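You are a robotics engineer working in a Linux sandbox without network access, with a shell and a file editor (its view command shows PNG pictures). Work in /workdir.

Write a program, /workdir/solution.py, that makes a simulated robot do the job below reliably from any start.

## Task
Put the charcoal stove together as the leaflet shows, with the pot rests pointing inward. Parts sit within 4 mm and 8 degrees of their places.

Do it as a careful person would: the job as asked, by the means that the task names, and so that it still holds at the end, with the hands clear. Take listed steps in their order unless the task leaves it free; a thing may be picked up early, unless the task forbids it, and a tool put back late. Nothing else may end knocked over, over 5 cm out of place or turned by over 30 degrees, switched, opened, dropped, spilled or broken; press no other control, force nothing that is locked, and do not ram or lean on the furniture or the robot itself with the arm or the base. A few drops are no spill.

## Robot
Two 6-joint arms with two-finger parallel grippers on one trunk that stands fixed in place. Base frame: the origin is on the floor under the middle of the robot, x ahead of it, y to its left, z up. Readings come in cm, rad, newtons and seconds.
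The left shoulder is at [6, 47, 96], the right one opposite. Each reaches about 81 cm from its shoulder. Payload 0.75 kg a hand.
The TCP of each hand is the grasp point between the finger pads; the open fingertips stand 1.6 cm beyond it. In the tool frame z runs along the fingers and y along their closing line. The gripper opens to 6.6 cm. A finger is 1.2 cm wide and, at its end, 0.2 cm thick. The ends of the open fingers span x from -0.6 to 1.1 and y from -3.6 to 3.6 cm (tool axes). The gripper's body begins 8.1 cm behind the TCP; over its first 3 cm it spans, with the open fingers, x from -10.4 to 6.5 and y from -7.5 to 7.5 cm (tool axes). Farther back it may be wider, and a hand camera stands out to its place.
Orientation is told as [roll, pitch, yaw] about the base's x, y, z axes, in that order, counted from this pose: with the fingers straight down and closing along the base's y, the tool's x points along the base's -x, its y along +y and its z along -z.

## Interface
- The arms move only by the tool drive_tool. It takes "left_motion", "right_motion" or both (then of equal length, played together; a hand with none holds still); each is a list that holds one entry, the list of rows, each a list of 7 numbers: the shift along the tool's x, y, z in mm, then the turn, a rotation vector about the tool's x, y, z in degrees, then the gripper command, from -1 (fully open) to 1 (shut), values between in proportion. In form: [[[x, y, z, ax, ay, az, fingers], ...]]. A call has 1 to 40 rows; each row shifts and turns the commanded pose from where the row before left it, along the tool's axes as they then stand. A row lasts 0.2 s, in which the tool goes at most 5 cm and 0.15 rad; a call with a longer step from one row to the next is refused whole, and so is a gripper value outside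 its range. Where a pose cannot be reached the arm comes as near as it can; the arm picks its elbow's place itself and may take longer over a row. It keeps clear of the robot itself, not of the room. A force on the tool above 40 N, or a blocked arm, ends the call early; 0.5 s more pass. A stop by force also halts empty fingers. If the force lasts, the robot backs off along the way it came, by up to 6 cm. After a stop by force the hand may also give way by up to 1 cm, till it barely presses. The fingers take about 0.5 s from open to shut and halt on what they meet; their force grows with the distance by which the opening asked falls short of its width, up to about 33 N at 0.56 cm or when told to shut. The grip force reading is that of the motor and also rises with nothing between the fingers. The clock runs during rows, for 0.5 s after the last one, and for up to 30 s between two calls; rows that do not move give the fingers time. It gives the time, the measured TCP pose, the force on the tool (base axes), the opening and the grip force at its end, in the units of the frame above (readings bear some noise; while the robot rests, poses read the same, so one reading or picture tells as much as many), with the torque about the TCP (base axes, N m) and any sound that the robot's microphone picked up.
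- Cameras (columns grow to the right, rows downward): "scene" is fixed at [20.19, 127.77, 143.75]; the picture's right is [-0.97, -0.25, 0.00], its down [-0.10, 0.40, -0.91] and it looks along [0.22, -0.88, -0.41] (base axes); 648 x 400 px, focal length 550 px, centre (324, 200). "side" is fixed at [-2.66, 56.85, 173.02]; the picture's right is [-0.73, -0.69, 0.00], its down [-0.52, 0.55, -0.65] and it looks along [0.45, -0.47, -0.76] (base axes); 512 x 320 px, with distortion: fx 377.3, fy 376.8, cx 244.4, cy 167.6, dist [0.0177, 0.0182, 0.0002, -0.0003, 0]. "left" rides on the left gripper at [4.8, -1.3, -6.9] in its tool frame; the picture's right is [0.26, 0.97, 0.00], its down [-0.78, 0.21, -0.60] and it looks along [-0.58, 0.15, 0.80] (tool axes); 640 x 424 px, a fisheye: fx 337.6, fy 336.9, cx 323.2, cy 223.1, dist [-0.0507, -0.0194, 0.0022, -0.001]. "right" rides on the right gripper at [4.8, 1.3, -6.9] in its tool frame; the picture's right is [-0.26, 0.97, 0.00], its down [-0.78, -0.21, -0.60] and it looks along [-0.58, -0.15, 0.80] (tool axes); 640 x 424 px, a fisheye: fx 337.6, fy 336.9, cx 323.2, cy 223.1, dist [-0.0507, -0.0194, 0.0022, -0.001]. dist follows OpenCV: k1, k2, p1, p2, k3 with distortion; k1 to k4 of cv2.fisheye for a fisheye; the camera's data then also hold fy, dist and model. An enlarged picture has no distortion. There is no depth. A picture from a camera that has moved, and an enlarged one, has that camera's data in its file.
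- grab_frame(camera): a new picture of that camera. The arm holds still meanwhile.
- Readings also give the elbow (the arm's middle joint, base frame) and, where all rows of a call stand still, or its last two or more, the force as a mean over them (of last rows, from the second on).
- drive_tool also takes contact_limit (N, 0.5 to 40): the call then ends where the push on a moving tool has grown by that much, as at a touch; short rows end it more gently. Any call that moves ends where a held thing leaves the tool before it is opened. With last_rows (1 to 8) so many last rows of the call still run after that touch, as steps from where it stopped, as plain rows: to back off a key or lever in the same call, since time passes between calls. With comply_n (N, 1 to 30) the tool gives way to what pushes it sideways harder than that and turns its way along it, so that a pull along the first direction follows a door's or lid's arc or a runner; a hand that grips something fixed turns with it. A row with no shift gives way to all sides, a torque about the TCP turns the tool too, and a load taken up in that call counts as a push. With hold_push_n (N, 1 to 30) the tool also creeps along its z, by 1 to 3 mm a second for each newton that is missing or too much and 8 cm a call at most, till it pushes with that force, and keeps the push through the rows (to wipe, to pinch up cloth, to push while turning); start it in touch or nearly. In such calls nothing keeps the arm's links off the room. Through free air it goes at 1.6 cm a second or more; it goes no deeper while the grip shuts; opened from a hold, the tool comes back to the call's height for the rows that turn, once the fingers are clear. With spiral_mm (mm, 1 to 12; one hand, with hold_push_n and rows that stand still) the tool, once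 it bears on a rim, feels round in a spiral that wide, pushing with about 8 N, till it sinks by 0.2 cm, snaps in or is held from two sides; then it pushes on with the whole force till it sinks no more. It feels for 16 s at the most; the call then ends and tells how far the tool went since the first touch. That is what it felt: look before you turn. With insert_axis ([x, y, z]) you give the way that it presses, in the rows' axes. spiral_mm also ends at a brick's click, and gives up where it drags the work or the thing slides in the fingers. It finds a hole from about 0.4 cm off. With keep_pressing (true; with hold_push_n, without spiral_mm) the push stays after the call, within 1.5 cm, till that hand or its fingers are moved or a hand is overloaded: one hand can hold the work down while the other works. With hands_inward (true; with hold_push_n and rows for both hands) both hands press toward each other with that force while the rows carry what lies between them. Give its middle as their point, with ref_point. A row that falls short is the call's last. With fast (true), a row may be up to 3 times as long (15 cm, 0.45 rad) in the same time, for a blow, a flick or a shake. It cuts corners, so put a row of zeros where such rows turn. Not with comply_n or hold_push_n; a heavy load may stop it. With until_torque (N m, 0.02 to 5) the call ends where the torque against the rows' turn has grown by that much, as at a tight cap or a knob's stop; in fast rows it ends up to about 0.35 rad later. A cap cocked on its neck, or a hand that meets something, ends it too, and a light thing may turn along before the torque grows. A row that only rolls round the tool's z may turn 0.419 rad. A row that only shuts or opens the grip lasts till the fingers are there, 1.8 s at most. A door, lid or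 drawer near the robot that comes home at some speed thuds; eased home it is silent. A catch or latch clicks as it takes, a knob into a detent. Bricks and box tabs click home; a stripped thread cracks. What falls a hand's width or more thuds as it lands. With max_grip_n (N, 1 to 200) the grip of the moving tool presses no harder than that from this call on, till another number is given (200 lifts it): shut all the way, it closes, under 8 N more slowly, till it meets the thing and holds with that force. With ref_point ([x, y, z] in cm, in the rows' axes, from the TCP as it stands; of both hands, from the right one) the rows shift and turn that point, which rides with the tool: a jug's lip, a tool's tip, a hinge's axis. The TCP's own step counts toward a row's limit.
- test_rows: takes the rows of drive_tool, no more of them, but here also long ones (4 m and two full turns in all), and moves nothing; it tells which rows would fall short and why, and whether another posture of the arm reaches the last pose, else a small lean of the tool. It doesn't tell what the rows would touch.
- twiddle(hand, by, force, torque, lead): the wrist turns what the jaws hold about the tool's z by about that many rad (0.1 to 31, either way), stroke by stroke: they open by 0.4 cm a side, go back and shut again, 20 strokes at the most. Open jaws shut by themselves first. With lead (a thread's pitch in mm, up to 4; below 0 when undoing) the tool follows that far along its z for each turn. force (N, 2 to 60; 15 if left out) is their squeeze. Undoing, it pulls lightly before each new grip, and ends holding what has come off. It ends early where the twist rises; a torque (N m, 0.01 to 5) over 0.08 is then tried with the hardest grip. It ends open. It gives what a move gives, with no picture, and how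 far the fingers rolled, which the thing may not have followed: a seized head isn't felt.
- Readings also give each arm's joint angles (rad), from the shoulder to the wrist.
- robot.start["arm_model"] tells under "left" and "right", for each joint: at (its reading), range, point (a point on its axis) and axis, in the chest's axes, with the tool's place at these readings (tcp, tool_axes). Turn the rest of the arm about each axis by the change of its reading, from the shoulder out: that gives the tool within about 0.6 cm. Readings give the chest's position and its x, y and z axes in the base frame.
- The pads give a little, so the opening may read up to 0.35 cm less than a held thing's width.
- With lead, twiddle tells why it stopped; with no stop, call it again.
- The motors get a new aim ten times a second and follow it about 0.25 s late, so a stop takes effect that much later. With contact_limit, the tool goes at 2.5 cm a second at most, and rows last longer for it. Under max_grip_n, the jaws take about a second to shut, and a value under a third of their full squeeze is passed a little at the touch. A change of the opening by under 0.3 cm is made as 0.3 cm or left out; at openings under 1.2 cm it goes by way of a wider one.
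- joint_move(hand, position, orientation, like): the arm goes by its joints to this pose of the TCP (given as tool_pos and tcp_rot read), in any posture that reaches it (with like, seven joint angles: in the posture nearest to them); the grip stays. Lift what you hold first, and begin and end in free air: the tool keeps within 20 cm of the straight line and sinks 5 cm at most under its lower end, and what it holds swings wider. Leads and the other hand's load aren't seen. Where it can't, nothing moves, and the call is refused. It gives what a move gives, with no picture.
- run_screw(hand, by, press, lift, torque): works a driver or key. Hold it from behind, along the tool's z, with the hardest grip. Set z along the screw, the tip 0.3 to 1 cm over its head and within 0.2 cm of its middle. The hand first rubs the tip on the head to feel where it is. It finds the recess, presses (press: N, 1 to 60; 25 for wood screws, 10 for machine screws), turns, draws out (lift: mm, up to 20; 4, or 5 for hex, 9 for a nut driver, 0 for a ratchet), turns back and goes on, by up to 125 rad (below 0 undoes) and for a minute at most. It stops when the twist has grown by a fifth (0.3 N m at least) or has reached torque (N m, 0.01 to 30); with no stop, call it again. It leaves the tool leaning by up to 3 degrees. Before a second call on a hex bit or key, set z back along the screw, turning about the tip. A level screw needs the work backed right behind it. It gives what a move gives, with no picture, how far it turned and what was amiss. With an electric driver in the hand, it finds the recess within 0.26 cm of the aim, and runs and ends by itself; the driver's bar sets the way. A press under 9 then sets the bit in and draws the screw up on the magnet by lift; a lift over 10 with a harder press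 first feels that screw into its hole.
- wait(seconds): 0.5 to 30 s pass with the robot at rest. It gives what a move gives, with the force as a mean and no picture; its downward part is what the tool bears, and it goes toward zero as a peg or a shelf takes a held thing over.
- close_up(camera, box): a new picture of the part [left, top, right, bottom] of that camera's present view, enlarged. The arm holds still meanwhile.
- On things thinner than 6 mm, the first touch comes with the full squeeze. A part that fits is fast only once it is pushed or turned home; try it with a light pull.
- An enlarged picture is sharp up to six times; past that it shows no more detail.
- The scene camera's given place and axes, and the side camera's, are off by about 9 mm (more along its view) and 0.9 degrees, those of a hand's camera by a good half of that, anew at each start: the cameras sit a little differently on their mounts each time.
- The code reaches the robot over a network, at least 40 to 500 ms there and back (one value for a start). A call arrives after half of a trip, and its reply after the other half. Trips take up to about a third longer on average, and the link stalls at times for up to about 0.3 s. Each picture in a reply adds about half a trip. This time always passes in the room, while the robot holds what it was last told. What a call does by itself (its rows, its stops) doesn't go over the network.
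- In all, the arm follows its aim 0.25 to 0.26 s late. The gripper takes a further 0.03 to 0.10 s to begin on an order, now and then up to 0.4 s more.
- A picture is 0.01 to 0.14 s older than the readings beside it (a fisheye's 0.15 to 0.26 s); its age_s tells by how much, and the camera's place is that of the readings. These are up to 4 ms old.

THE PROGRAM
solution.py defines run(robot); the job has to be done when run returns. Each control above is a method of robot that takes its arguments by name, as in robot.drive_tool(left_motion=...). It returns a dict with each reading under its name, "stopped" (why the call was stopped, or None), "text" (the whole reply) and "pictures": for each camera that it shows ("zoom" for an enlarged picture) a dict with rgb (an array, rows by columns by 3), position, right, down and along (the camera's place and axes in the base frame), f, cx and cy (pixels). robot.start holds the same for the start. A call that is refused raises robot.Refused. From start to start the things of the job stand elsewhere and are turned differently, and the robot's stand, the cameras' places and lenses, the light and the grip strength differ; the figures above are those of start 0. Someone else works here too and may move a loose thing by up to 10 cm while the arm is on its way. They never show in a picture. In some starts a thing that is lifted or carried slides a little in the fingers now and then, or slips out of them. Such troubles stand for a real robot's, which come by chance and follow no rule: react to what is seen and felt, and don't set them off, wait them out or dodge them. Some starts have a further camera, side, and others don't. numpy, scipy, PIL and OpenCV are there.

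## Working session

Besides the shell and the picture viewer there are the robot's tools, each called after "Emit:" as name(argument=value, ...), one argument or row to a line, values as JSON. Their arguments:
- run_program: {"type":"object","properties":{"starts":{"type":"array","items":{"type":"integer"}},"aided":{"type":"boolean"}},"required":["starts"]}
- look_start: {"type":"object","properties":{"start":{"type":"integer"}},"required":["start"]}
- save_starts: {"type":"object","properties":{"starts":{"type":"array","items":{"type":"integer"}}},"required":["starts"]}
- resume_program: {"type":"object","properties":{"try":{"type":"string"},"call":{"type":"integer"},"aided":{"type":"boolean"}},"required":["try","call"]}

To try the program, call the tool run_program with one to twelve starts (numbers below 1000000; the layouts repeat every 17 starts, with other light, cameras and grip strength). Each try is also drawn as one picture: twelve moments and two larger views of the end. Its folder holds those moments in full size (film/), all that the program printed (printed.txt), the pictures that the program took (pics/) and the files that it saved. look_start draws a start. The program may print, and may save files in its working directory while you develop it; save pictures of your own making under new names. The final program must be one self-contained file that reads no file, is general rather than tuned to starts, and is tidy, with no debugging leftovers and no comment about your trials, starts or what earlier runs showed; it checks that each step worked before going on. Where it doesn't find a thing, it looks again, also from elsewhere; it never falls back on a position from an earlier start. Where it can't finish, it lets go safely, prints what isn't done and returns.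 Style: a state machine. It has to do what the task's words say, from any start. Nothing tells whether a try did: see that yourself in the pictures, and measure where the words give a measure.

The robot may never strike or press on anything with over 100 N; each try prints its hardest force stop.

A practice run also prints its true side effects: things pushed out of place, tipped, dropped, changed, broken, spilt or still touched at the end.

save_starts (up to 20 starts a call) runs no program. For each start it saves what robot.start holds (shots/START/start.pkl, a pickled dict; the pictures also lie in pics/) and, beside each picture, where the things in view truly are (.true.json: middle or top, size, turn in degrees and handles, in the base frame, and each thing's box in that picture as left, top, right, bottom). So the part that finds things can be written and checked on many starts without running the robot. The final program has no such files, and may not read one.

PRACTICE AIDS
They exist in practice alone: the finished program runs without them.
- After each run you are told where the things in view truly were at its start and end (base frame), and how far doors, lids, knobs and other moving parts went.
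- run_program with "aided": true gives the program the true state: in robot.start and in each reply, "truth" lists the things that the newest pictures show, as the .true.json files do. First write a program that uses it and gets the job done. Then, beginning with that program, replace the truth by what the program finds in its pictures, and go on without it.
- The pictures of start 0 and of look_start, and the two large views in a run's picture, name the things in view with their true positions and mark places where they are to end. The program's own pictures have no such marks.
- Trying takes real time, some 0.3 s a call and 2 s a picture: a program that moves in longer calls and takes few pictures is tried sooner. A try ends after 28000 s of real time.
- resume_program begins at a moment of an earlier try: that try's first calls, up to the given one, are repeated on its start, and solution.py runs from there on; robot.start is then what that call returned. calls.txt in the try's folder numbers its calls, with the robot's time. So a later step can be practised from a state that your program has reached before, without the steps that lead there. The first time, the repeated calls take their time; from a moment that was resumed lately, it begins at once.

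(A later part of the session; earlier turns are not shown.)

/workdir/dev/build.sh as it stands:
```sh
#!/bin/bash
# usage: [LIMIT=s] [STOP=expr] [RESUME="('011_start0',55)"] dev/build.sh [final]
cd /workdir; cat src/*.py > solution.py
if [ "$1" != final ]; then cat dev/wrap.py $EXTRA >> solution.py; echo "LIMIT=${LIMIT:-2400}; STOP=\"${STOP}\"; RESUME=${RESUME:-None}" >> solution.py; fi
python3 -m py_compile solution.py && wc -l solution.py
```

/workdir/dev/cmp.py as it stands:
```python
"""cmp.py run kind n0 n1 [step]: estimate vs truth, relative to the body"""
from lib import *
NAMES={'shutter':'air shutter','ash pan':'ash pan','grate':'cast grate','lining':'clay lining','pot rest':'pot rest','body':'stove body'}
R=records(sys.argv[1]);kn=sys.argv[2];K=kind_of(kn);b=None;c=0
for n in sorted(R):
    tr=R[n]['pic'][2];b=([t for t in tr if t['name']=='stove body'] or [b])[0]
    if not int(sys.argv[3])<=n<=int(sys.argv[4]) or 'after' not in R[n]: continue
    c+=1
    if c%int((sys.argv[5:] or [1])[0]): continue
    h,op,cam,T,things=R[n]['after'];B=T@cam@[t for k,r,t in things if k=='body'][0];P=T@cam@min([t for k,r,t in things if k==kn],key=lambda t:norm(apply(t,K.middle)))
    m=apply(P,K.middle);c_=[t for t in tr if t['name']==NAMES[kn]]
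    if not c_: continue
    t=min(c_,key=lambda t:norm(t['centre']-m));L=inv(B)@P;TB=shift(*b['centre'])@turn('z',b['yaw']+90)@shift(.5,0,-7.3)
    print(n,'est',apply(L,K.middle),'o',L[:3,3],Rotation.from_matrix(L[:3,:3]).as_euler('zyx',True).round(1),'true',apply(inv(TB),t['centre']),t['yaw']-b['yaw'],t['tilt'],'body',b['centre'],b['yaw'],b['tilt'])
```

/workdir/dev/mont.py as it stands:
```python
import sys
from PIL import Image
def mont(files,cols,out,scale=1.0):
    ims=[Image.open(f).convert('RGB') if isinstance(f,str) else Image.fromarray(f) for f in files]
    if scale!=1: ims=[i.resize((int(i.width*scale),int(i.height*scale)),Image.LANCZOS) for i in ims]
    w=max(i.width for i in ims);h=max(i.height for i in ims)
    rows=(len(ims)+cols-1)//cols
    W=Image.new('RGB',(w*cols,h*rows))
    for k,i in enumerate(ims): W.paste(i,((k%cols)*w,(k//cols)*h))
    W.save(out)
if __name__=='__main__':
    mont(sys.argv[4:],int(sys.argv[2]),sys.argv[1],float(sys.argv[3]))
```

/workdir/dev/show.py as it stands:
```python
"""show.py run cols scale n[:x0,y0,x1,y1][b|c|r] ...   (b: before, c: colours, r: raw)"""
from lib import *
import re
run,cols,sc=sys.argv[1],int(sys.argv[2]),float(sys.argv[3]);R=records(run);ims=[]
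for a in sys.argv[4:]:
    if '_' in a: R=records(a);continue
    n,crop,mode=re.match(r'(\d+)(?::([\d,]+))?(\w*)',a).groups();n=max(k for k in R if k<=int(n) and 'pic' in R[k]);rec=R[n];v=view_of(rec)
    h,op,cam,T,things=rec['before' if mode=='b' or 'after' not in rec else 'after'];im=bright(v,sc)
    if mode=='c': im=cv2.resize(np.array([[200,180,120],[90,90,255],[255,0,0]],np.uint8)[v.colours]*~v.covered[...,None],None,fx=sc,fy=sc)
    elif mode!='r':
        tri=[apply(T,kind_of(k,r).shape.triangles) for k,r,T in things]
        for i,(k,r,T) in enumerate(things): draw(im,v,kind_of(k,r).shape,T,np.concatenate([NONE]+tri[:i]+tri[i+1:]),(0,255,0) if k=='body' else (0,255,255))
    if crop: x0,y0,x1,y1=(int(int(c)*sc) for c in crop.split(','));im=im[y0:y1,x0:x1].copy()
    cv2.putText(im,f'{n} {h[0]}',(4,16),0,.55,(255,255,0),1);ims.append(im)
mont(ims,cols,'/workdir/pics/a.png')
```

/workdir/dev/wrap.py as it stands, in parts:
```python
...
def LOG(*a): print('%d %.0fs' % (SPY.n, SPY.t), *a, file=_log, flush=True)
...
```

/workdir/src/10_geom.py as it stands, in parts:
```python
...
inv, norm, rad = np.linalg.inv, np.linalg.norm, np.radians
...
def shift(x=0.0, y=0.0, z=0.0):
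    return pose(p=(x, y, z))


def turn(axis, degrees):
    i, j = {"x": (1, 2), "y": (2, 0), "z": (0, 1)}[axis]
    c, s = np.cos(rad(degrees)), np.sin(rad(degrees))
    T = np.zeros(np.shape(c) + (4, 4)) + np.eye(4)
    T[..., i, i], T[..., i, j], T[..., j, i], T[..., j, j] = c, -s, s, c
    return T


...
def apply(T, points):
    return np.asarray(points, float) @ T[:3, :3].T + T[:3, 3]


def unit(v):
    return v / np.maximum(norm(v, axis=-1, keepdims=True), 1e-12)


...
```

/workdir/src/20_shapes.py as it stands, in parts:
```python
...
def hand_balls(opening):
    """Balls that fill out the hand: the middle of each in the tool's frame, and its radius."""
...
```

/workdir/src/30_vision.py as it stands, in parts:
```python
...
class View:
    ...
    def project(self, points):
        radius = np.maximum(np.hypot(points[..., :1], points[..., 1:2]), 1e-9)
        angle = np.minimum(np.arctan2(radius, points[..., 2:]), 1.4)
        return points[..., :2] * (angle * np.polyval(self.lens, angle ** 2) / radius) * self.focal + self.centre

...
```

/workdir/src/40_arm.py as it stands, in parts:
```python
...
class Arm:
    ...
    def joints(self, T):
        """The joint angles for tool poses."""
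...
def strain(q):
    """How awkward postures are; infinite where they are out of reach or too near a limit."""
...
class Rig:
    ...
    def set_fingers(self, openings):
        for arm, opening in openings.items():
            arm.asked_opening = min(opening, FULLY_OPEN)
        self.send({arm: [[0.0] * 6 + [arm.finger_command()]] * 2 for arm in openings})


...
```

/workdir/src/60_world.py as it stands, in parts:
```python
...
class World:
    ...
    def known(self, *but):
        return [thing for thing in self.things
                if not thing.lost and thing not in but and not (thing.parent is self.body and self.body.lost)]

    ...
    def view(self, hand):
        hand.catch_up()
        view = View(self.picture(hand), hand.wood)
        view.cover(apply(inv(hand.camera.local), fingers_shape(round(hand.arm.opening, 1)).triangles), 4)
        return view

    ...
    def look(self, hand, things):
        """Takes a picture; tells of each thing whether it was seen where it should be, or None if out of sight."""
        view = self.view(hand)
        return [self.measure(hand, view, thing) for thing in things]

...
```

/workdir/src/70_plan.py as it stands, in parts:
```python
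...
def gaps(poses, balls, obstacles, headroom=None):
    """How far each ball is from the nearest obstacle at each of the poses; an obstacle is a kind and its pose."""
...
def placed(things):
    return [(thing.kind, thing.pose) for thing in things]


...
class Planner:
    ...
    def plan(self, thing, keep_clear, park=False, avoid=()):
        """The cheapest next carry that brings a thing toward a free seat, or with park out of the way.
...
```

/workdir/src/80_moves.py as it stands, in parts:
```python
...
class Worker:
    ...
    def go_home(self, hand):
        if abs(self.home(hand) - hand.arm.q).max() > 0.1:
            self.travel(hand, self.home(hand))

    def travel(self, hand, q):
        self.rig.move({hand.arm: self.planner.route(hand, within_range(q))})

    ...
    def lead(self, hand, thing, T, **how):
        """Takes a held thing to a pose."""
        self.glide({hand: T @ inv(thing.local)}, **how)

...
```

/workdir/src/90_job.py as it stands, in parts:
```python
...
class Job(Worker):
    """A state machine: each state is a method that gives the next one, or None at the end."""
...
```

View /workdir/runs/014_start1/film.png

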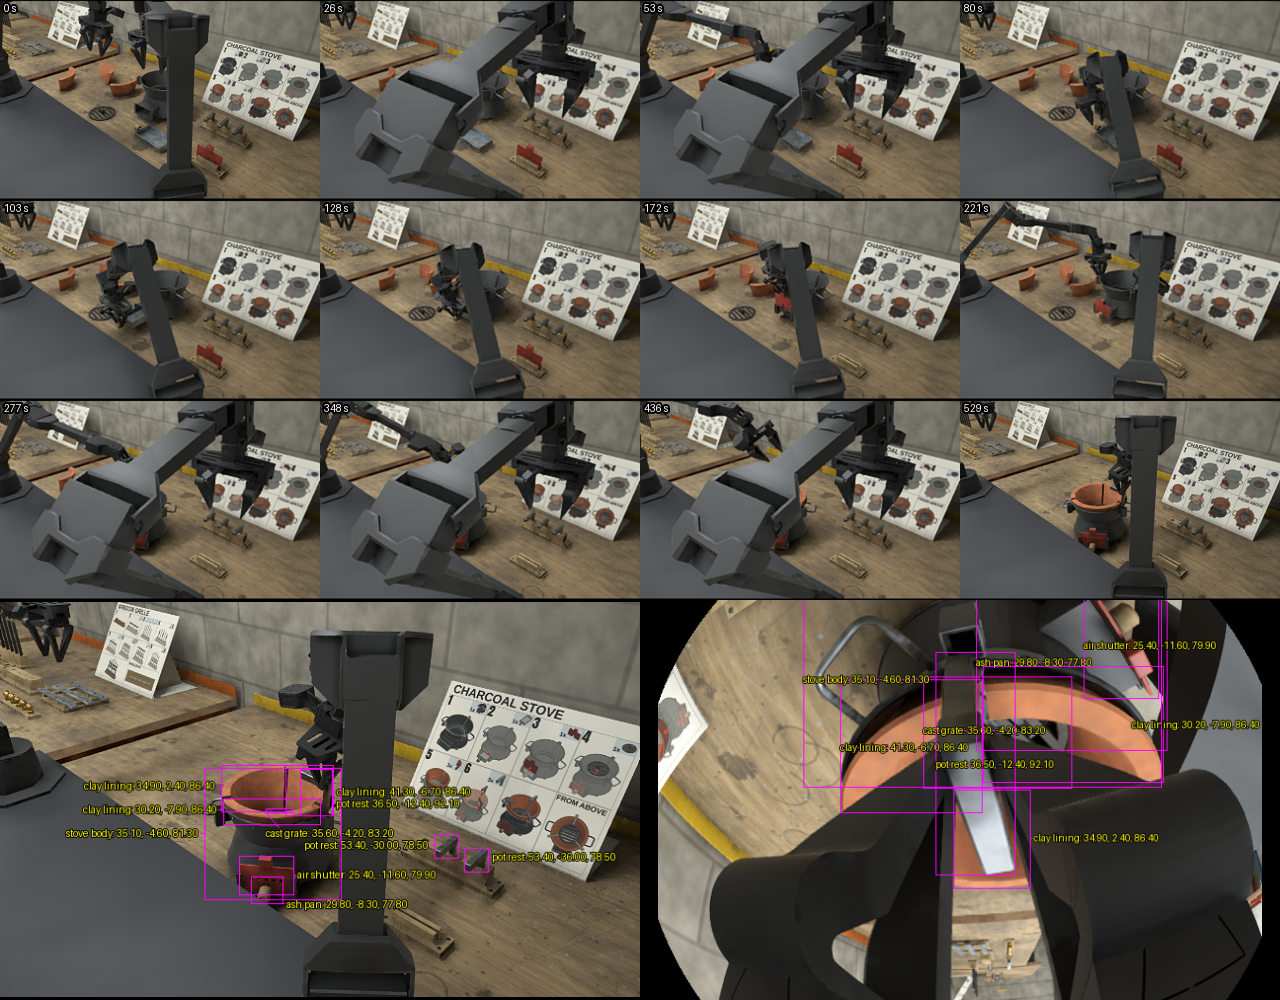

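```bash
cd /workdir; grep -E "STATE|CHECK|WORLD|!!" runs/014_start1/log.txt | cut -c1-220
```

```text
0 0s STATE survey (0 real 0 cpu)
32 66s WORLD 74.16 body(53.7 0.8 1) linin(36.1 50.9 -49) linin(54.8 43.3 -17) linin(51.2 23.2 -95) grate(32.4 17.0 170) ash p(35.0 -10.5 -92) shutt(37.8 -34.7 1) pot r(56.6 -29.2 1) shutt(37.8 -34.7 1) pot r(54.1 -35.3 1
32 66s STATE choose (90 real 15 cpu)
32 66s STATE pick (91 real 17 cpu) ash pan right seat 0 cost 5.3 at [ 35.  -10.5  75.3] tilt 10 [-9.1  0.   2.4]
46 86s STATE put (116 real 18 cpu)
88 134s STATE check (205 real 22 cpu)
91 138s CHECK ash pan 0 [0.06 -0.15 0.04|-0.9 5.0 1.3]
91 138s STATE choose (210 real 22 cpu)
91 138s STATE pick (210 real 22 cpu) shutter right seat 0 cost 0.3 at [ 37.7 -34.7  79. ] tilt 20 [0.  0.  7.8]
101 155s STATE put (230 real 23 cpu)
129 188s STATE check (287 real 24 cpu)
132 191s CHECK shutter 0 [-0.04 0.10 0.11|0.4 0.1 -0.3]
132 191s STATE choose (291 real 25 cpu)
132 191s STATE move_body (291 real 25 cpu)
162 250s WORLD 74.03 body(35.5 -4.1 37) linin(36.1 50.9 -49) linin(54.8 43.2 -17) linin(51.2 23.1 -95) grate(32.4 17.0 170) ash p(30.2 -8.3 38) shutt(37.8 -34.6 1) pot r(56.6 -29.3 1) shutt(25.9 -11.5 -143) pot r(54.2 -3
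162 250s STATE choose (370 real 27 cpu)
162 250s STATE pick (370 real 27 cpu) grate left seat 0 cost 0.4 at [32.4 17.  75.2] tilt 20 [ 0.  -0.   2.9]
175 270s STATE put (395 real 28 cpu)
187 286s STATE check (420 real 29 cpu)
190 290s CHECK grate 0 [-0.11 0.01 -0.22|1.0 1.0 -0.4]
190 290s STATE choose (424 real 29 cpu)
190 290s STATE pick (424 real 29 cpu) lining left seat 0 cost 0.9 at [36.1 50.8 77.9] tilt 21 [ 9.5 -0.4  7.7]
200 305s STATE put (443 real 30 cpu)
216 328s STATE check (482 real 31 cpu)
219 332s CHECK lining 0 [0.22 0.08 0.25|-2.2 0.5 -0.7]
219 332s STATE choose (487 real 31 cpu)
219 332s STATE pick (487 real 31 cpu) lining left seat 1 cost 2.9 at [51.2 23.2 77.9] tilt 36 [ 9.5 -0.2  7.7]
233 348s STATE put (508 real 32 cpu)
259 378s STATE check (561 real 35 cpu)
262 383s CHECK lining 1 [-0.07 -0.23 0.13|0.3 0.1 0.6]
262 383s STATE choose (565 real 35 cpu)
262 383s STATE pick (565 real 35 cpu) lining left seat 2 cost 9.5 at [54.9 43.3 77.9] tilt 36 [7.1 6.2 7.7]
274 401s STATE put (586 real 36 cpu)
298 429s STATE check (637 real 38 cpu)
301 436s CHECK lining 2 [-0.12 -0.09 0.07|-0.1 -0.4 -1.7]
301 436s STATE choose (644 real 38 cpu)
301 436s STATE pick (644 real 38 cpu) pot rest right seat 2 cost 0.0 at [ 53.9 -23.3  78.3] tilt 3 [-1.  0.  7.]
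320 466s STATE put (679 real 40 cpu)
384 528s STATE recover (907 real 50 cpu)
```

```bash
cd /workdir; awk '$1>=301 && $1<=345' runs/014_start1/log.txt | cut -c1-170; cd dev; python3 cmp.py 014_start1 "pot rest" 318 345 2; python3 show.py 014_start1 3 2 305:200,20,440,330 311:200,20,440,330 317:200,20,440,330 320:200,20,440,330 324:200,20,440,330 332:200,20,440,330
```

```text
301 436s    see l body True [0.65] [0.01 -0.10 -0.03|0.1 -0.2 0.3] 
301 436s    see l lining True [0.78] [-0.12 -0.09 0.08|-0.1 -0.4 -1.7] 
301 436s CHECK lining 2 [-0.12 -0.09 0.07|-0.1 -0.4 -1.7]
301 436s STATE choose (644 real 38 cpu)
301 436s STATE pick (644 real 38 cpu) pot rest right seat 2 cost 0.0 at [ 53.9 -23.3  78.3] tilt 3 [-1.  0.  7.]
302 443s   move l [ 20.9  45.9 109. ] err [-0.13 -0.11 -0.04] F [ 0. -0.  2.]
303 444s   fingers [('r', 3.6, 3.6, 0.1)]
304 452s   move r [ 53.7 -23.2  85.5] err [-0.6   1.19 -2.15] F [-3. -1. -0.]
305 452s    see r pot rest True [0.74] [0.05 -0.04 0.07|-0.4 -0.8 0.2] 
306 453s   move r [ 54.4 -24.6  84.3] err [-0.12 -0.05 -0.39] F [ 6.  4. -1.]
307 453s    see r pot rest True [0.7] [0.04 0.01 0.04|0.5 0.4 0.1] 
307 453s    off beside 0.23 short -0.42
308 455s   move r [ 54.4 -24.7  81.3] err [-0.36 -0.08 -1.06] F [1. 1. 2.]
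309 455s    see r pot rest True [0.45 0.62] [-0.13 0.09 -0.09|2.5 2.3 -0.1] 
309 455s    off beside 0.39 short -0.89
310 457s   move r [ 54.5 -24.8  81.9] err [-0.27 -0.17 -0.37] F [-2. -1. -1.]
311 457s    see r pot rest True [0.44 0.44] [0.01 0.02 0.00|-0.2 0.1 -0.0] 
311 457s    off beside 0.38 short -0.37
312 459s   move r [ 54.7 -24.6  82. ] err [-0.14 -0.06 -0.33] F [-5. -3.  1.]
313 459s    see r pot rest True [0.43 0.42] [0.00 -0.00 0.01|-0.1 -0.0 -0.0] 
313 459s    off beside 0.19 short -0.36
314 460s   move r [ 55.1 -24.3  83.1] err [0.29 0.22 0.77] F [ 2.  1. -2.]
315 460s    see r pot rest True [0.56 0.67] [-0.00 0.03 -0.02|1.0 -0.1 0.0] 
315 460s    off beside 0.46 short 0.79
316 462s   move r [ 54.6 -24.7  82.1] err [-0.15 -0.16 -0.18] F [1. 1. 2.]
317 462s    see r pot rest True [0.43 0.44] [-0.01 -0.03 0.02|-0.7 0.0 -0.0] 
317 462s    off beside 0.23 short -0.19
318 464s   fingers [('r', 0.0, 1.13, 33.5)]
319 466s   move r [ 54.4 -24.8  85.8] err [-0.16 -0.11 -0.19] F [ 0. -0. -3.]
320 466s    see r pot rest True [0.45 0.36] [0.24 -0.11 -0.55|-1.7 -6.9 -0.8] grip[0.08 -0.11 0.07|-2.3 7.1 0.8]
320 466s STATE put (679 real 40 cpu)
321 470s   move r [ 36.6 -16.2 100.1] err [ 0.09 -0.19  0.5 ] F [ 3.  3. -0.]
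322 470s    see r pot rest True [0.52 0.54] [0.01 -0.02 -0.02|0.1 -0.2 0.2] grip[0.08 -0.09 0.08|-2.3 7.3 0.6]
322 470s    see r body True [0.49 0.49] [-0.06 0.03 -0.09|0.0 0.1 0.1] 
323 473s   move r [ 36.4 -15.2  96.4] err [ 0.04 -0.05 -0.41] F [1. 0. 0.]
324 473s    see r pot rest True [0.56 0.47] [0.01 -0.01 -0.02|0.0 -0.3 0.1] grip[0.08 -0.09 0.09|-2.2 7.6 0.5]
324 473s    see r body True [0.45 0.46] [-0.02 -0.01 -0.05|-0.0 0.1 -0.0] 
324 473s    off beside 0.11 short -0.39
325 475s   move r [ 36.4 -15.1  96.3] err [-0.03  0.09  0.09] F [ 4.  3. -2.]
326 475s    see r pot rest True [0.51 0.65] [0.33 -0.09 0.06|-1.1 -4.7 -0.7] grip[0.15 -0.04 -0.13|-3.3 12.3 1.1]
326 475s    see r body True [0.52 0.47] [0.01 0.00 -0.02|0.1 0.0 -0.0] 
326 475s    off beside 0.54 short 0.38
327 477s   move r [ 36.6 -15.3  96.1] err [ 0.09 -0.19  0.02] F [ 4.  2. -0.]
328 477s    see r pot rest True [0.6 0.5] [-0.00 -0.00 0.06|0.2 0.5 0.0] grip[0.16 -0.04 -0.17|-3.2 11.8 1.1]
328 477s    see r body True [0.55 0.55] [0.01 0.02 0.02|0.0 -0.0 -0.0] 
328 477s    off beside 0.24 short 0.04
329 478s   move r [ 36.4 -15.2  95.6] err [-0.15 -0.09 -0.49] F [-3. -3. -2.]
330 478s    see r pot rest True [0.6  0.49] [-0.03 0.01 -0.00|0.3 0.4 0.0] grip[0.15 -0.04 -0.15|-2.9 11.5 1.0]
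330 478s    see r body True [0.66] [0.00 0.00 -0.01|0.0 0.0 -0.0] 
330 478s    off beside 0.23 short -0.51
331 480s   move r [ 36.4 -15.2  95.8] err [-0.14 -0.08 -0.2 ] F [ 0. -1. -4.]
332 480s    see r pot rest True [0.59 0.65] [-0.01 -0.00 0.00|-0.0 0.1 0.0] grip[0.15 -0.04 -0.15|-3.0 11.4 1.0]
332 480s    see r body True [0.57 0.55] [-0.00 0.01 -0.01|0.0 0.0 -0.0] 
332 480s    off beside 0.17 short -0.19
333 482s   move r [ 36.5 -15.1  96. ] err [-0.03 -0.03 -0.07] F [-4. -3. -2.]
334 482s    see r pot rest True [0.56 0.41] [-0.01 -0.00 0.00|-0.0 0.1 0.0] grip[0.15 -0.04 -0.15|-3.0 11.2 1.0]
334 482s    see r body True [0.57 0.55] [0.01 -0.03 -0.01|-0.0 0.0 -0.0] 
334 482s    off beside 0.04 short -0.07
335 484s   move r [ 36.6 -15.1  95.5] err [0.03 0.01 0.43] F [-1. -2.  7.]
336 484s    see r pot rest True [0.56 0.42] [-0.01 0.00 0.01|0.1 0.2 0.0] grip[0.15 -0.04 -0.16|-2.9 11.0 1.0]
336 484s    see r body True [0.51 0.55] [0.00 -0.01 0.01|-0.0 0.0 0.0] 
336 484s    off beside 0.09 short 0.42
337 486s   move r [ 36.6 -15.   96.8] err [0.03 0.06 0.11] F [ 1.  0. -3.]
338 486s    see r pot rest True [0.61 0.43] [-0.02 -0.00 0.01|-0.0 0.3 0.1] grip[0.15 -0.04 -0.16|-2.9 10.8 0.9]
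338 486s    see r body True [0.51 0.52] [-0.01 0.03 -0.01|0.1 0.0 0.0] 
338 486s    off beside 0.10 short 0.11
339 488s   move r [ 36.5 -15.   95.9] err [-0.04  0.06 -0.1 ] F [1. 0. 0.]
340 488s    see r pot rest True [0.57 0.65] [0.32 -0.09 0.11|-1.5 -3.9 -0.5] grip[0.23 -0.01 -0.40|-4.4 14.7 1.4]
340 488s    see r body True [0.52 0.47] [-0.01 0.01 0.01|0.0 0.0 0.0] 
340 488s    off beside 0.52 short 0.17
341 490s   move r [ 36.8 -15.3  95.8] err [ 0.19 -0.31 -0.09] F [ 4.  1. -1.]
342 490s    see r pot rest True [0.57 0.5 ] [0.04 0.00 0.01|0.1 -0.5 -0.2] grip[0.23 -0.01 -0.43|-4.3 15.2 1.5]
342 490s    see r body True [0.62 0.62] [0.00 -0.02 -0.02|0.0 0.0 -0.0] 
342 490s    off beside 0.45 short -0.04
343 491s   move r [ 36.7 -15.3  95.8] err [ 0.11 -0.32 -0.05] F [ 4. -0. -1.]
344 491s    see r pot rest True [0.57 0.48] [0.03 0.00 -0.00|0.1 -0.4 -0.1] grip[0.23 -0.00 -0.44|-4.2 15.6 1.6]
344 491s    see r body True [0.62 0.62] [-0.01 -0.02 -0.02|-0.0 0.1 0.0] 
344 491s    off beside 0.44 short -0.01
345 493s   move r [ 36.7 -15.2  95.8] err [ 0.09 -0.29 -0.04] F [ 1. -3. -1.]
322 est [-4.76 -8.54 22.22] o [ -5.95 -10.74  19.02] [-119.9   -0.9   -0.5] true [-4.78 -8.27 22.8 ] -29.0 6 body [35.1, -4.6, 81.3] -54.0 0
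326 est [-4.63 -7.72 18.46] o [ -6.07 -10.06  15.48] [-120.3    3.4   -3.4] true [-4.37 -7.2  19.  ] -29.0 6 body [35.1, -4.6, 81.3] -54.0 0
330 est [-4.59 -7.55 17.79] o [-5.85 -9.69 14.59] [-119.8    0.4    0.3] true [-4.31 -7.12 18.3 ] -29.0 10 body [35.1, -4.6, 81.3] -54.0 0
334 est [-4.42 -7.57 18.24] o [-5.65 -9.73 15.03] [-119.8   -0.2    0.1] true [-4.23 -7.18 18.7 ] -29.0 10 body [35.1, -4.6, 81.3] -54.0 0
338 est [-4.31 -7.56 19.03] o [-5.55 -9.7  15.81] [-120.2   -0.2    0.3] true [-4.09 -7.16 19.5 ] -29.0 9 body [35.1, -4.6, 81.3] -54.0 0
342 est [-4.44 -7.99 18.22] o [ -5.74 -10.18  15.06] [-120.6    0.5   -0.8] true [-3.99 -7.35 18.6 ] -29.0 13 body [35.1, -4.6, 81.3] -54.0 0
```

View /workdir/pics/a.png

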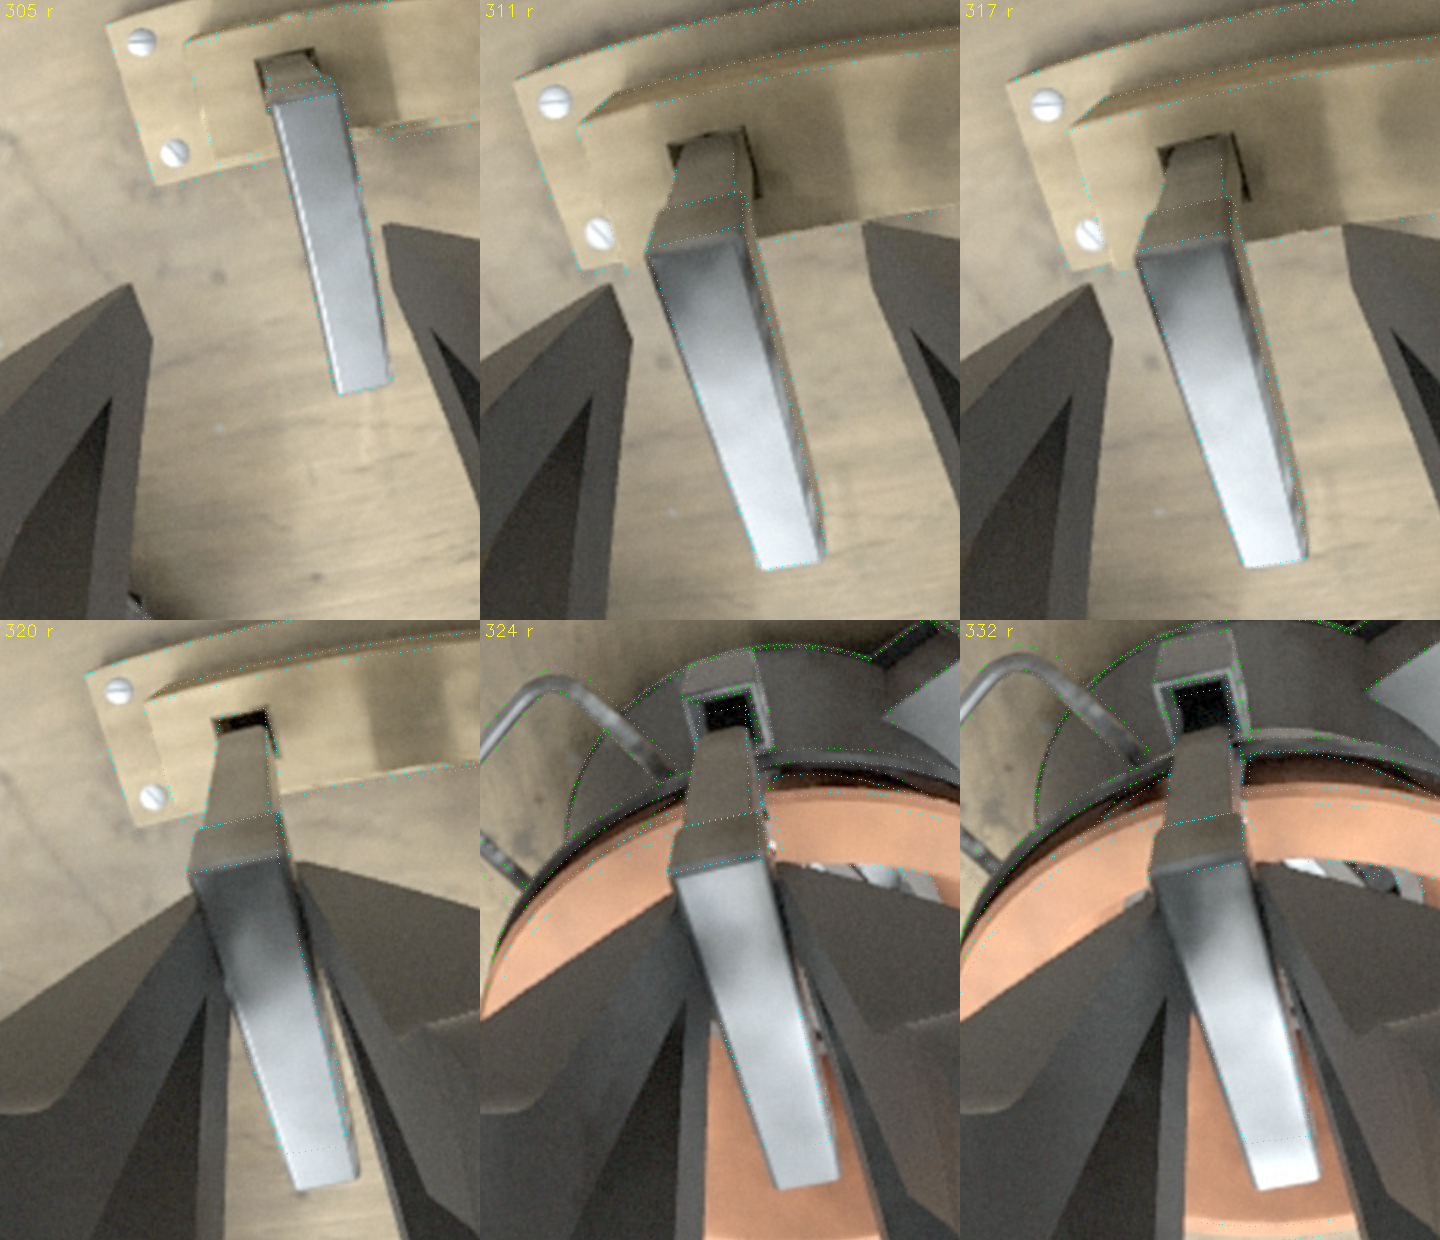

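```bash
cd /workdir; cat > dev/x_close.py <<'E'
def put(J):
    W = J.world; R, L = W.hands; x = J.plan.thing; out = open('close.pkl', 'wb')
    def shot(h, point, r, tag):
        v = W.view(h); p = apply(inv(h.camera.pose), point); c = v.project(p); s = max(53, r * 337 / norm(p)) * np.array([1, .6625])
        c = np.clip(c, s + 1, v.size - s - 1)
        pic = SPY.close_up(camera=h.name, box=np.r_[c - s, c + s].round().astype(int).tolist())['pictures']['zoom']
        pickle.dump((SPY.n, tag, pic, v.pose), out); out.flush(); LOG('SHOT', tag)
    shot(R, apply(x.pose, (0, 0, 1.5)), 2.5, 'own')
    J.travel(R, R.joints(shift(48, 3, 97) @ turn('z', 20) @ inv(x.local)))
    J.rig.set_fingers({L.arm: 6.6})
    eye = L.camera.local[:3, 3]
    def look_from(point, d, tilts, azs):
        best = []
        for tilt in tilts:
            for az in azs:
                for roll in range(0, 360, 30):
                    T = shift(*point) @ turn('z', az) @ turn('y', 180 - tilt) @ turn('z', roll) @ shift(*-eye - d * unit(np.array([-.36, .07, 1])))
                    q = L.joints(T); room = gaps(T[None], hand_balls(6.6), placed(W.known()), W.headroom).min()
                    apart = norm(apply(T, hand_balls(6.6)[:, :3])[:, None] - apply(R.pose, hand_balls(1.2)[:, :3]), axis=-1) - hand_balls(6.6)[:, 3:] - hand_balls(1.2)[:, 3]
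                    best.append((strain(q) + (0 if room > 2.5 and apart.min() > 3 else np.inf) + .2 * abs(q - L.arm.q).max() + 3 * unit(apply(T, eye) - point)[2], len(best), q))
        c, _, q = min(best); LOG('look', c)
        if np.isfinite(c): J.travel(L, q)
    look_from(x.middle, 18, (80, 90, 100), (-90, -75, -60, -45))
    for yaw in (20, 70, 110, -30):
        J.lead(R, x, shift(*x.middle) @ turn('z', yaw) @ shift(*-x.kind.middle))
        shot(L, x.middle, 7, 'rest%d' % yaw)
    J.go_home(L); J.travel(R, R.joints(shift(45, -35, 92) @ inv(x.local)))
    B = W.body
    for tag, p, r, tilts, azs in (('socket', apply(turn('z', 120), (11.26, 0, 14)), 3, (10, 20), range(-180, 0, 30)), ('socket2', apply(turn('z', 120), (11.26, 0, 13)), 4, (50, 60), (-90, -60)),
                                  ('lining', apply(turn('z', 0), (9.5, 0, 15)), 4, (30, 40), (-90, -60)), ('grate', (0, 0, 9), 5, (20, 30), (-90, -60)),
                                  ('knob', (-14, 0, 6), 7, (40, 50), (-90, -60))):
        look_from(apply(B.pose, p), 20, tilts, azs); W.look(L, [B]); shot(L, apply(B.pose, p), r, tag)
Job.put = put
E
LIMIT=1500 RESUME="('014_start1',320)" EXTRA=dev/x_close.py dev/build.sh; sed -n 318,322p runs/014_start1/calls.txt | cut -c1-150
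```

```text
1917 solution.py
318 463.7 s drive_tool
319 465.5 s drive_tool
320 465.7 s grab_frame
321 470.3 s drive_tool
322 470.5 s grab_frame
```

Emit:
resume_program(
  try="014_start1",
  call=320,
  aided=true,
)

```text
start 1: the program ran to its end; ended at 510 s after 36 calls; force stops 0; side effects: st rest0 is still touched; picture: runs/015_start1/film.png
truly, at the start (base frame, cm): ash pan middle [34.6, -10.7, 75.2], turned 177.0 degrees; air shutter middle [37.0, -35.0, 78.9], turned -90.0 degrees; cast grate middle [32.5, 16.6, 75.2], turned -100.0 degrees; clay lining middle [51.5, 22.4, 77.8], turned -96.0 degrees; clay lining middle [55.3, 42.3, 77.8], turned -18.0 degrees; clay lining middle [36.7, 50.2, 77.8], turned -50.0 degrees; pot rest middle [53.4, -24.0, 78.5], turned 0.0 degrees; pot rest middle [53.4, -30.0, 78.5], turned 0.0 degrees; pot rest middle [53.4, -36.0, 78.5], turned 0.0 degrees; stove body middle [53.5, 0.0, 81.3], turned -90.0 degrees
truly, at the end (base frame, cm): ash pan middle [29.8, -8.3, 77.8], turned -53.0 degrees; air shutter middle [25.4, -11.6, 79.9], turned 126.0 degrees; cast grate middle [35.6, -4.2, 83.2], turned -54.0 degrees; clay lining middle [30.2, -7.9, 86.4], turned -144.0 degrees; clay lining middle [41.4, -7.0, 86.4], turned -25.0 degrees; clay lining middle [34.9, 2.4, 86.4], turned 95.0 degrees; pot rest middle [41.4, -35.5, 95.3], turned -1.0 degrees; pot rest middle [53.4, -30.0, 78.5], turned 0.0 degrees; pot rest middle [53.4, -36.0, 78.5], turned 0.0 degrees; stove body middle [35.1, -4.6, 81.3], turned -54.0 degrees; stove leaflet middle [80.2, -29.5, 87.3], turned -91.0 degrees
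Not fitted: pot rest, pot rest, pot rest
```

```bash
cd /workdir; grep -E "SHOT|look|!!" runs/015_start1/log.txt | tr '\n' ';'; cat > dev/closeups.py <<'E'
from lib import *
C=[]
with open('/workdir/runs/015_start1/close.pkl','rb') as f:
    for _ in range(50):
        try: C.append(pickle.load(f))
        except Exception: break
if __name__=='__main__':
    mont([(255*(C[int(i)][2]['rgb']/255)**.65).astype(np.uint8) for i in sys.argv[1:]],2,'/workdir/pics/a.png')
E
cd dev; python3 closeups.py 0 1 2 3
```

```text
322 0s SHOT own;324 473s look inf;327 475s SHOT rest20;330 477s SHOT rest70;333 479s SHOT rest110;336 484s SHOT rest-30;337 488s look 2.5139366123412867;341 493s SHOT socket;341 493s look 1.4065910777495458;345 498s SHOT socket2;345 498s look 1.8124541410866257;349 502s SHOT lining;349 502s look 2.9161593676100246;353 508s SHOT grate;353 508s look inf;356 508s SHOT knob;
```

View /workdir/pics/a.png

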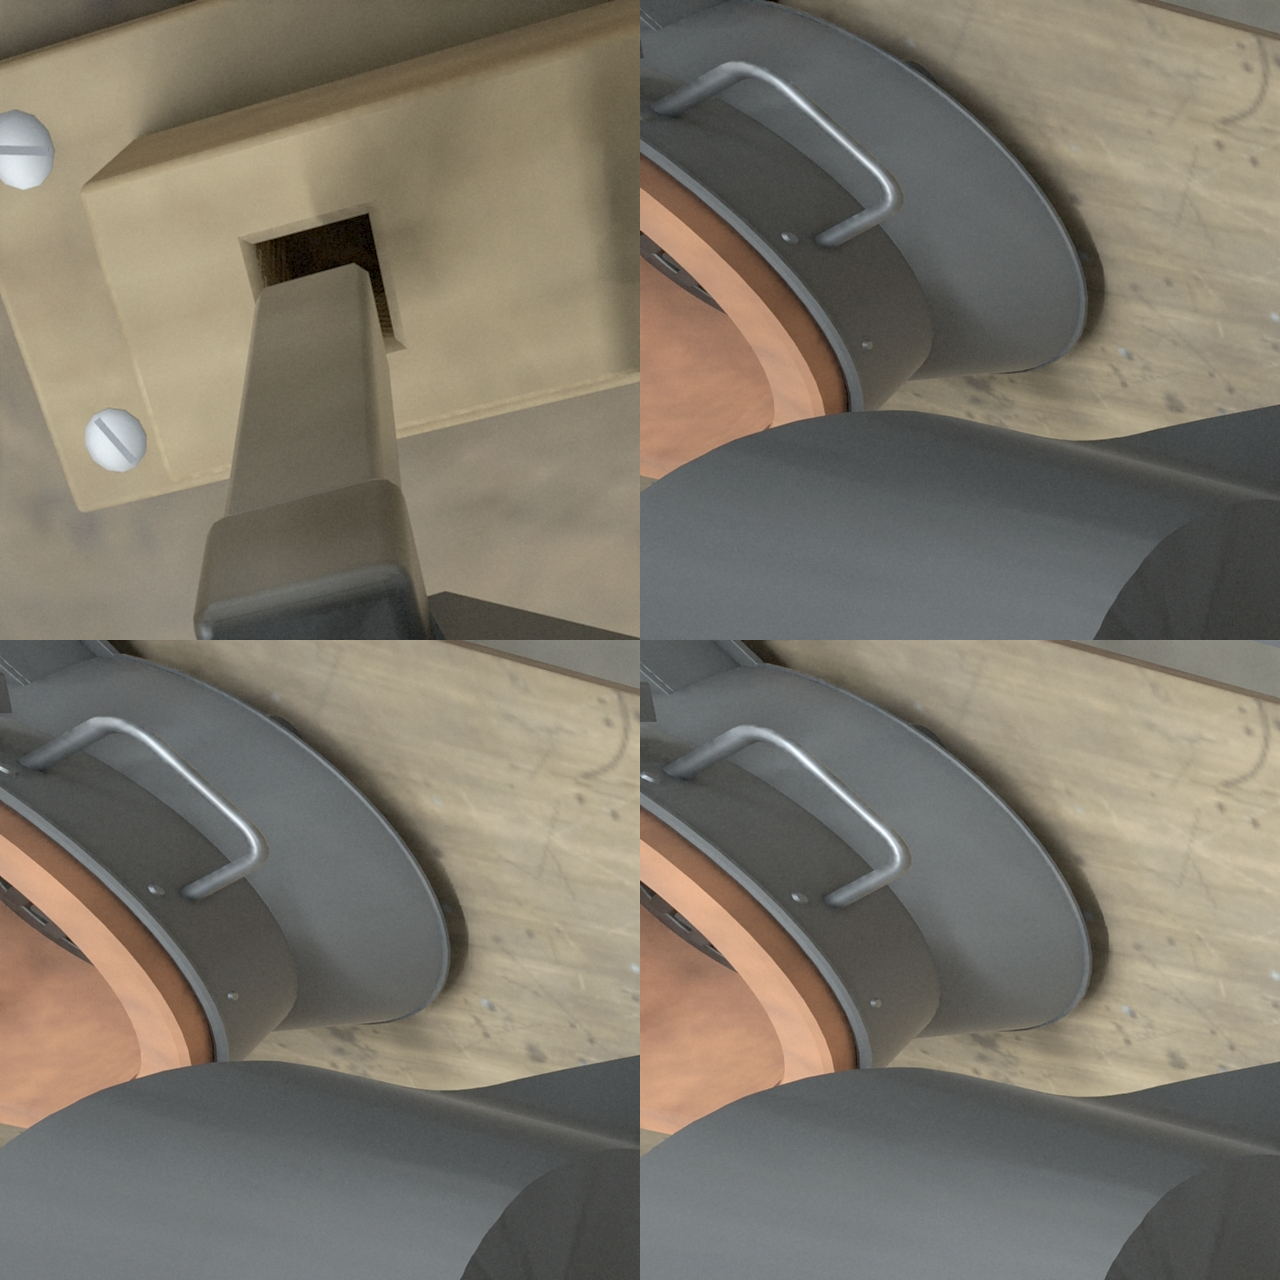

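```bash
cd /workdir; sed -i 's/look_from(x.middle, 18, (80, 90, 100), (-90, -75, -60, -45))/look_from(x.middle, 26, (60, 70, 80, 90, 100), (-105, -90, -75, -60, -45))/; s/(20, 70, 110, -30)/(0, 45, 90)/; s/shot(L, x.middle, 7,/shot(L, x.middle, 5.5,/; s/^    J.go_home(L); J.travel(R.*/    return/' dev/x_close.py; LIMIT=1500 RESUME="('014_start1',320)" EXTRA=dev/x_close.py dev/build.sh; cd dev; python3 closeups.py 5 6 7 8; cp ../pics/a.png ../pics/b.png
```

```text
1917 solution.py
```

Emit:
resume_program(
  try="014_start1",
  call=320,
)

```text
start 1: the program ran to its end; ended at 487 s after 14 calls; force stops 0; side effects: st rest0 is still touched; picture: runs/016_start1/film.png
truly, at the start (base frame, cm): ash pan middle [34.6, -10.7, 75.2], turned 177.0 degrees; air shutter middle [37.0, -35.0, 78.9], turned -90.0 degrees; cast grate middle [32.5, 16.6, 75.2], turned -100.0 degrees; clay lining middle [51.5, 22.4, 77.8], turned -96.0 degrees; clay lining middle [55.3, 42.3, 77.8], turned -18.0 degrees; clay lining middle [36.7, 50.2, 77.8], turned -50.0 degrees; pot rest middle [53.4, -24.0, 78.5], turned 0.0 degrees; pot rest middle [53.4, -30.0, 78.5], turned 0.0 degrees; pot rest middle [53.4, -36.0, 78.5], turned 0.0 degrees; stove body middle [53.5, 0.0, 81.3], turned -90.0 degrees
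truly, at the end (base frame, cm): ash pan middle [29.8, -8.3, 77.8], turned -53.0 degrees; air shutter middle [25.4, -11.6, 79.9], turned 126.0 degrees; cast grate middle [35.6, -4.2, 83.2], turned -54.0 degrees; clay lining middle [30.2, -7.9, 86.4], turned -144.0 degrees; clay lining middle [41.4, -7.0, 86.4], turned -25.0 degrees; clay lining middle [34.9, 2.4, 86.4], turned 95.0 degrees; pot rest middle [36.0, -8.0, 92.3], turned 51.0 degrees; pot rest middle [53.4, -30.0, 78.5], turned 0.0 degrees; pot rest middle [53.4, -36.0, 78.5], turned 0.0 degrees; stove body middle [35.1, -4.6, 81.3], turned -54.0 degrees
Not fitted: pot rest, pot rest, pot rest
```

```bash
cd /workdir; grep -E "SHOT|look|!!" runs/016_start1/log.txt | tr '\n' ';'; cd dev; sed -i 's/015_start1/016_start1/; s/,2,./,3,'"'"'/' closeups.py; python3 closeups.py 1 2 3
```

```text
322 0s SHOT own;324 473s look 0.7421174152579987;328 481s SHOT rest0;331 484s SHOT rest45;334 486s SHOT rest90;
```

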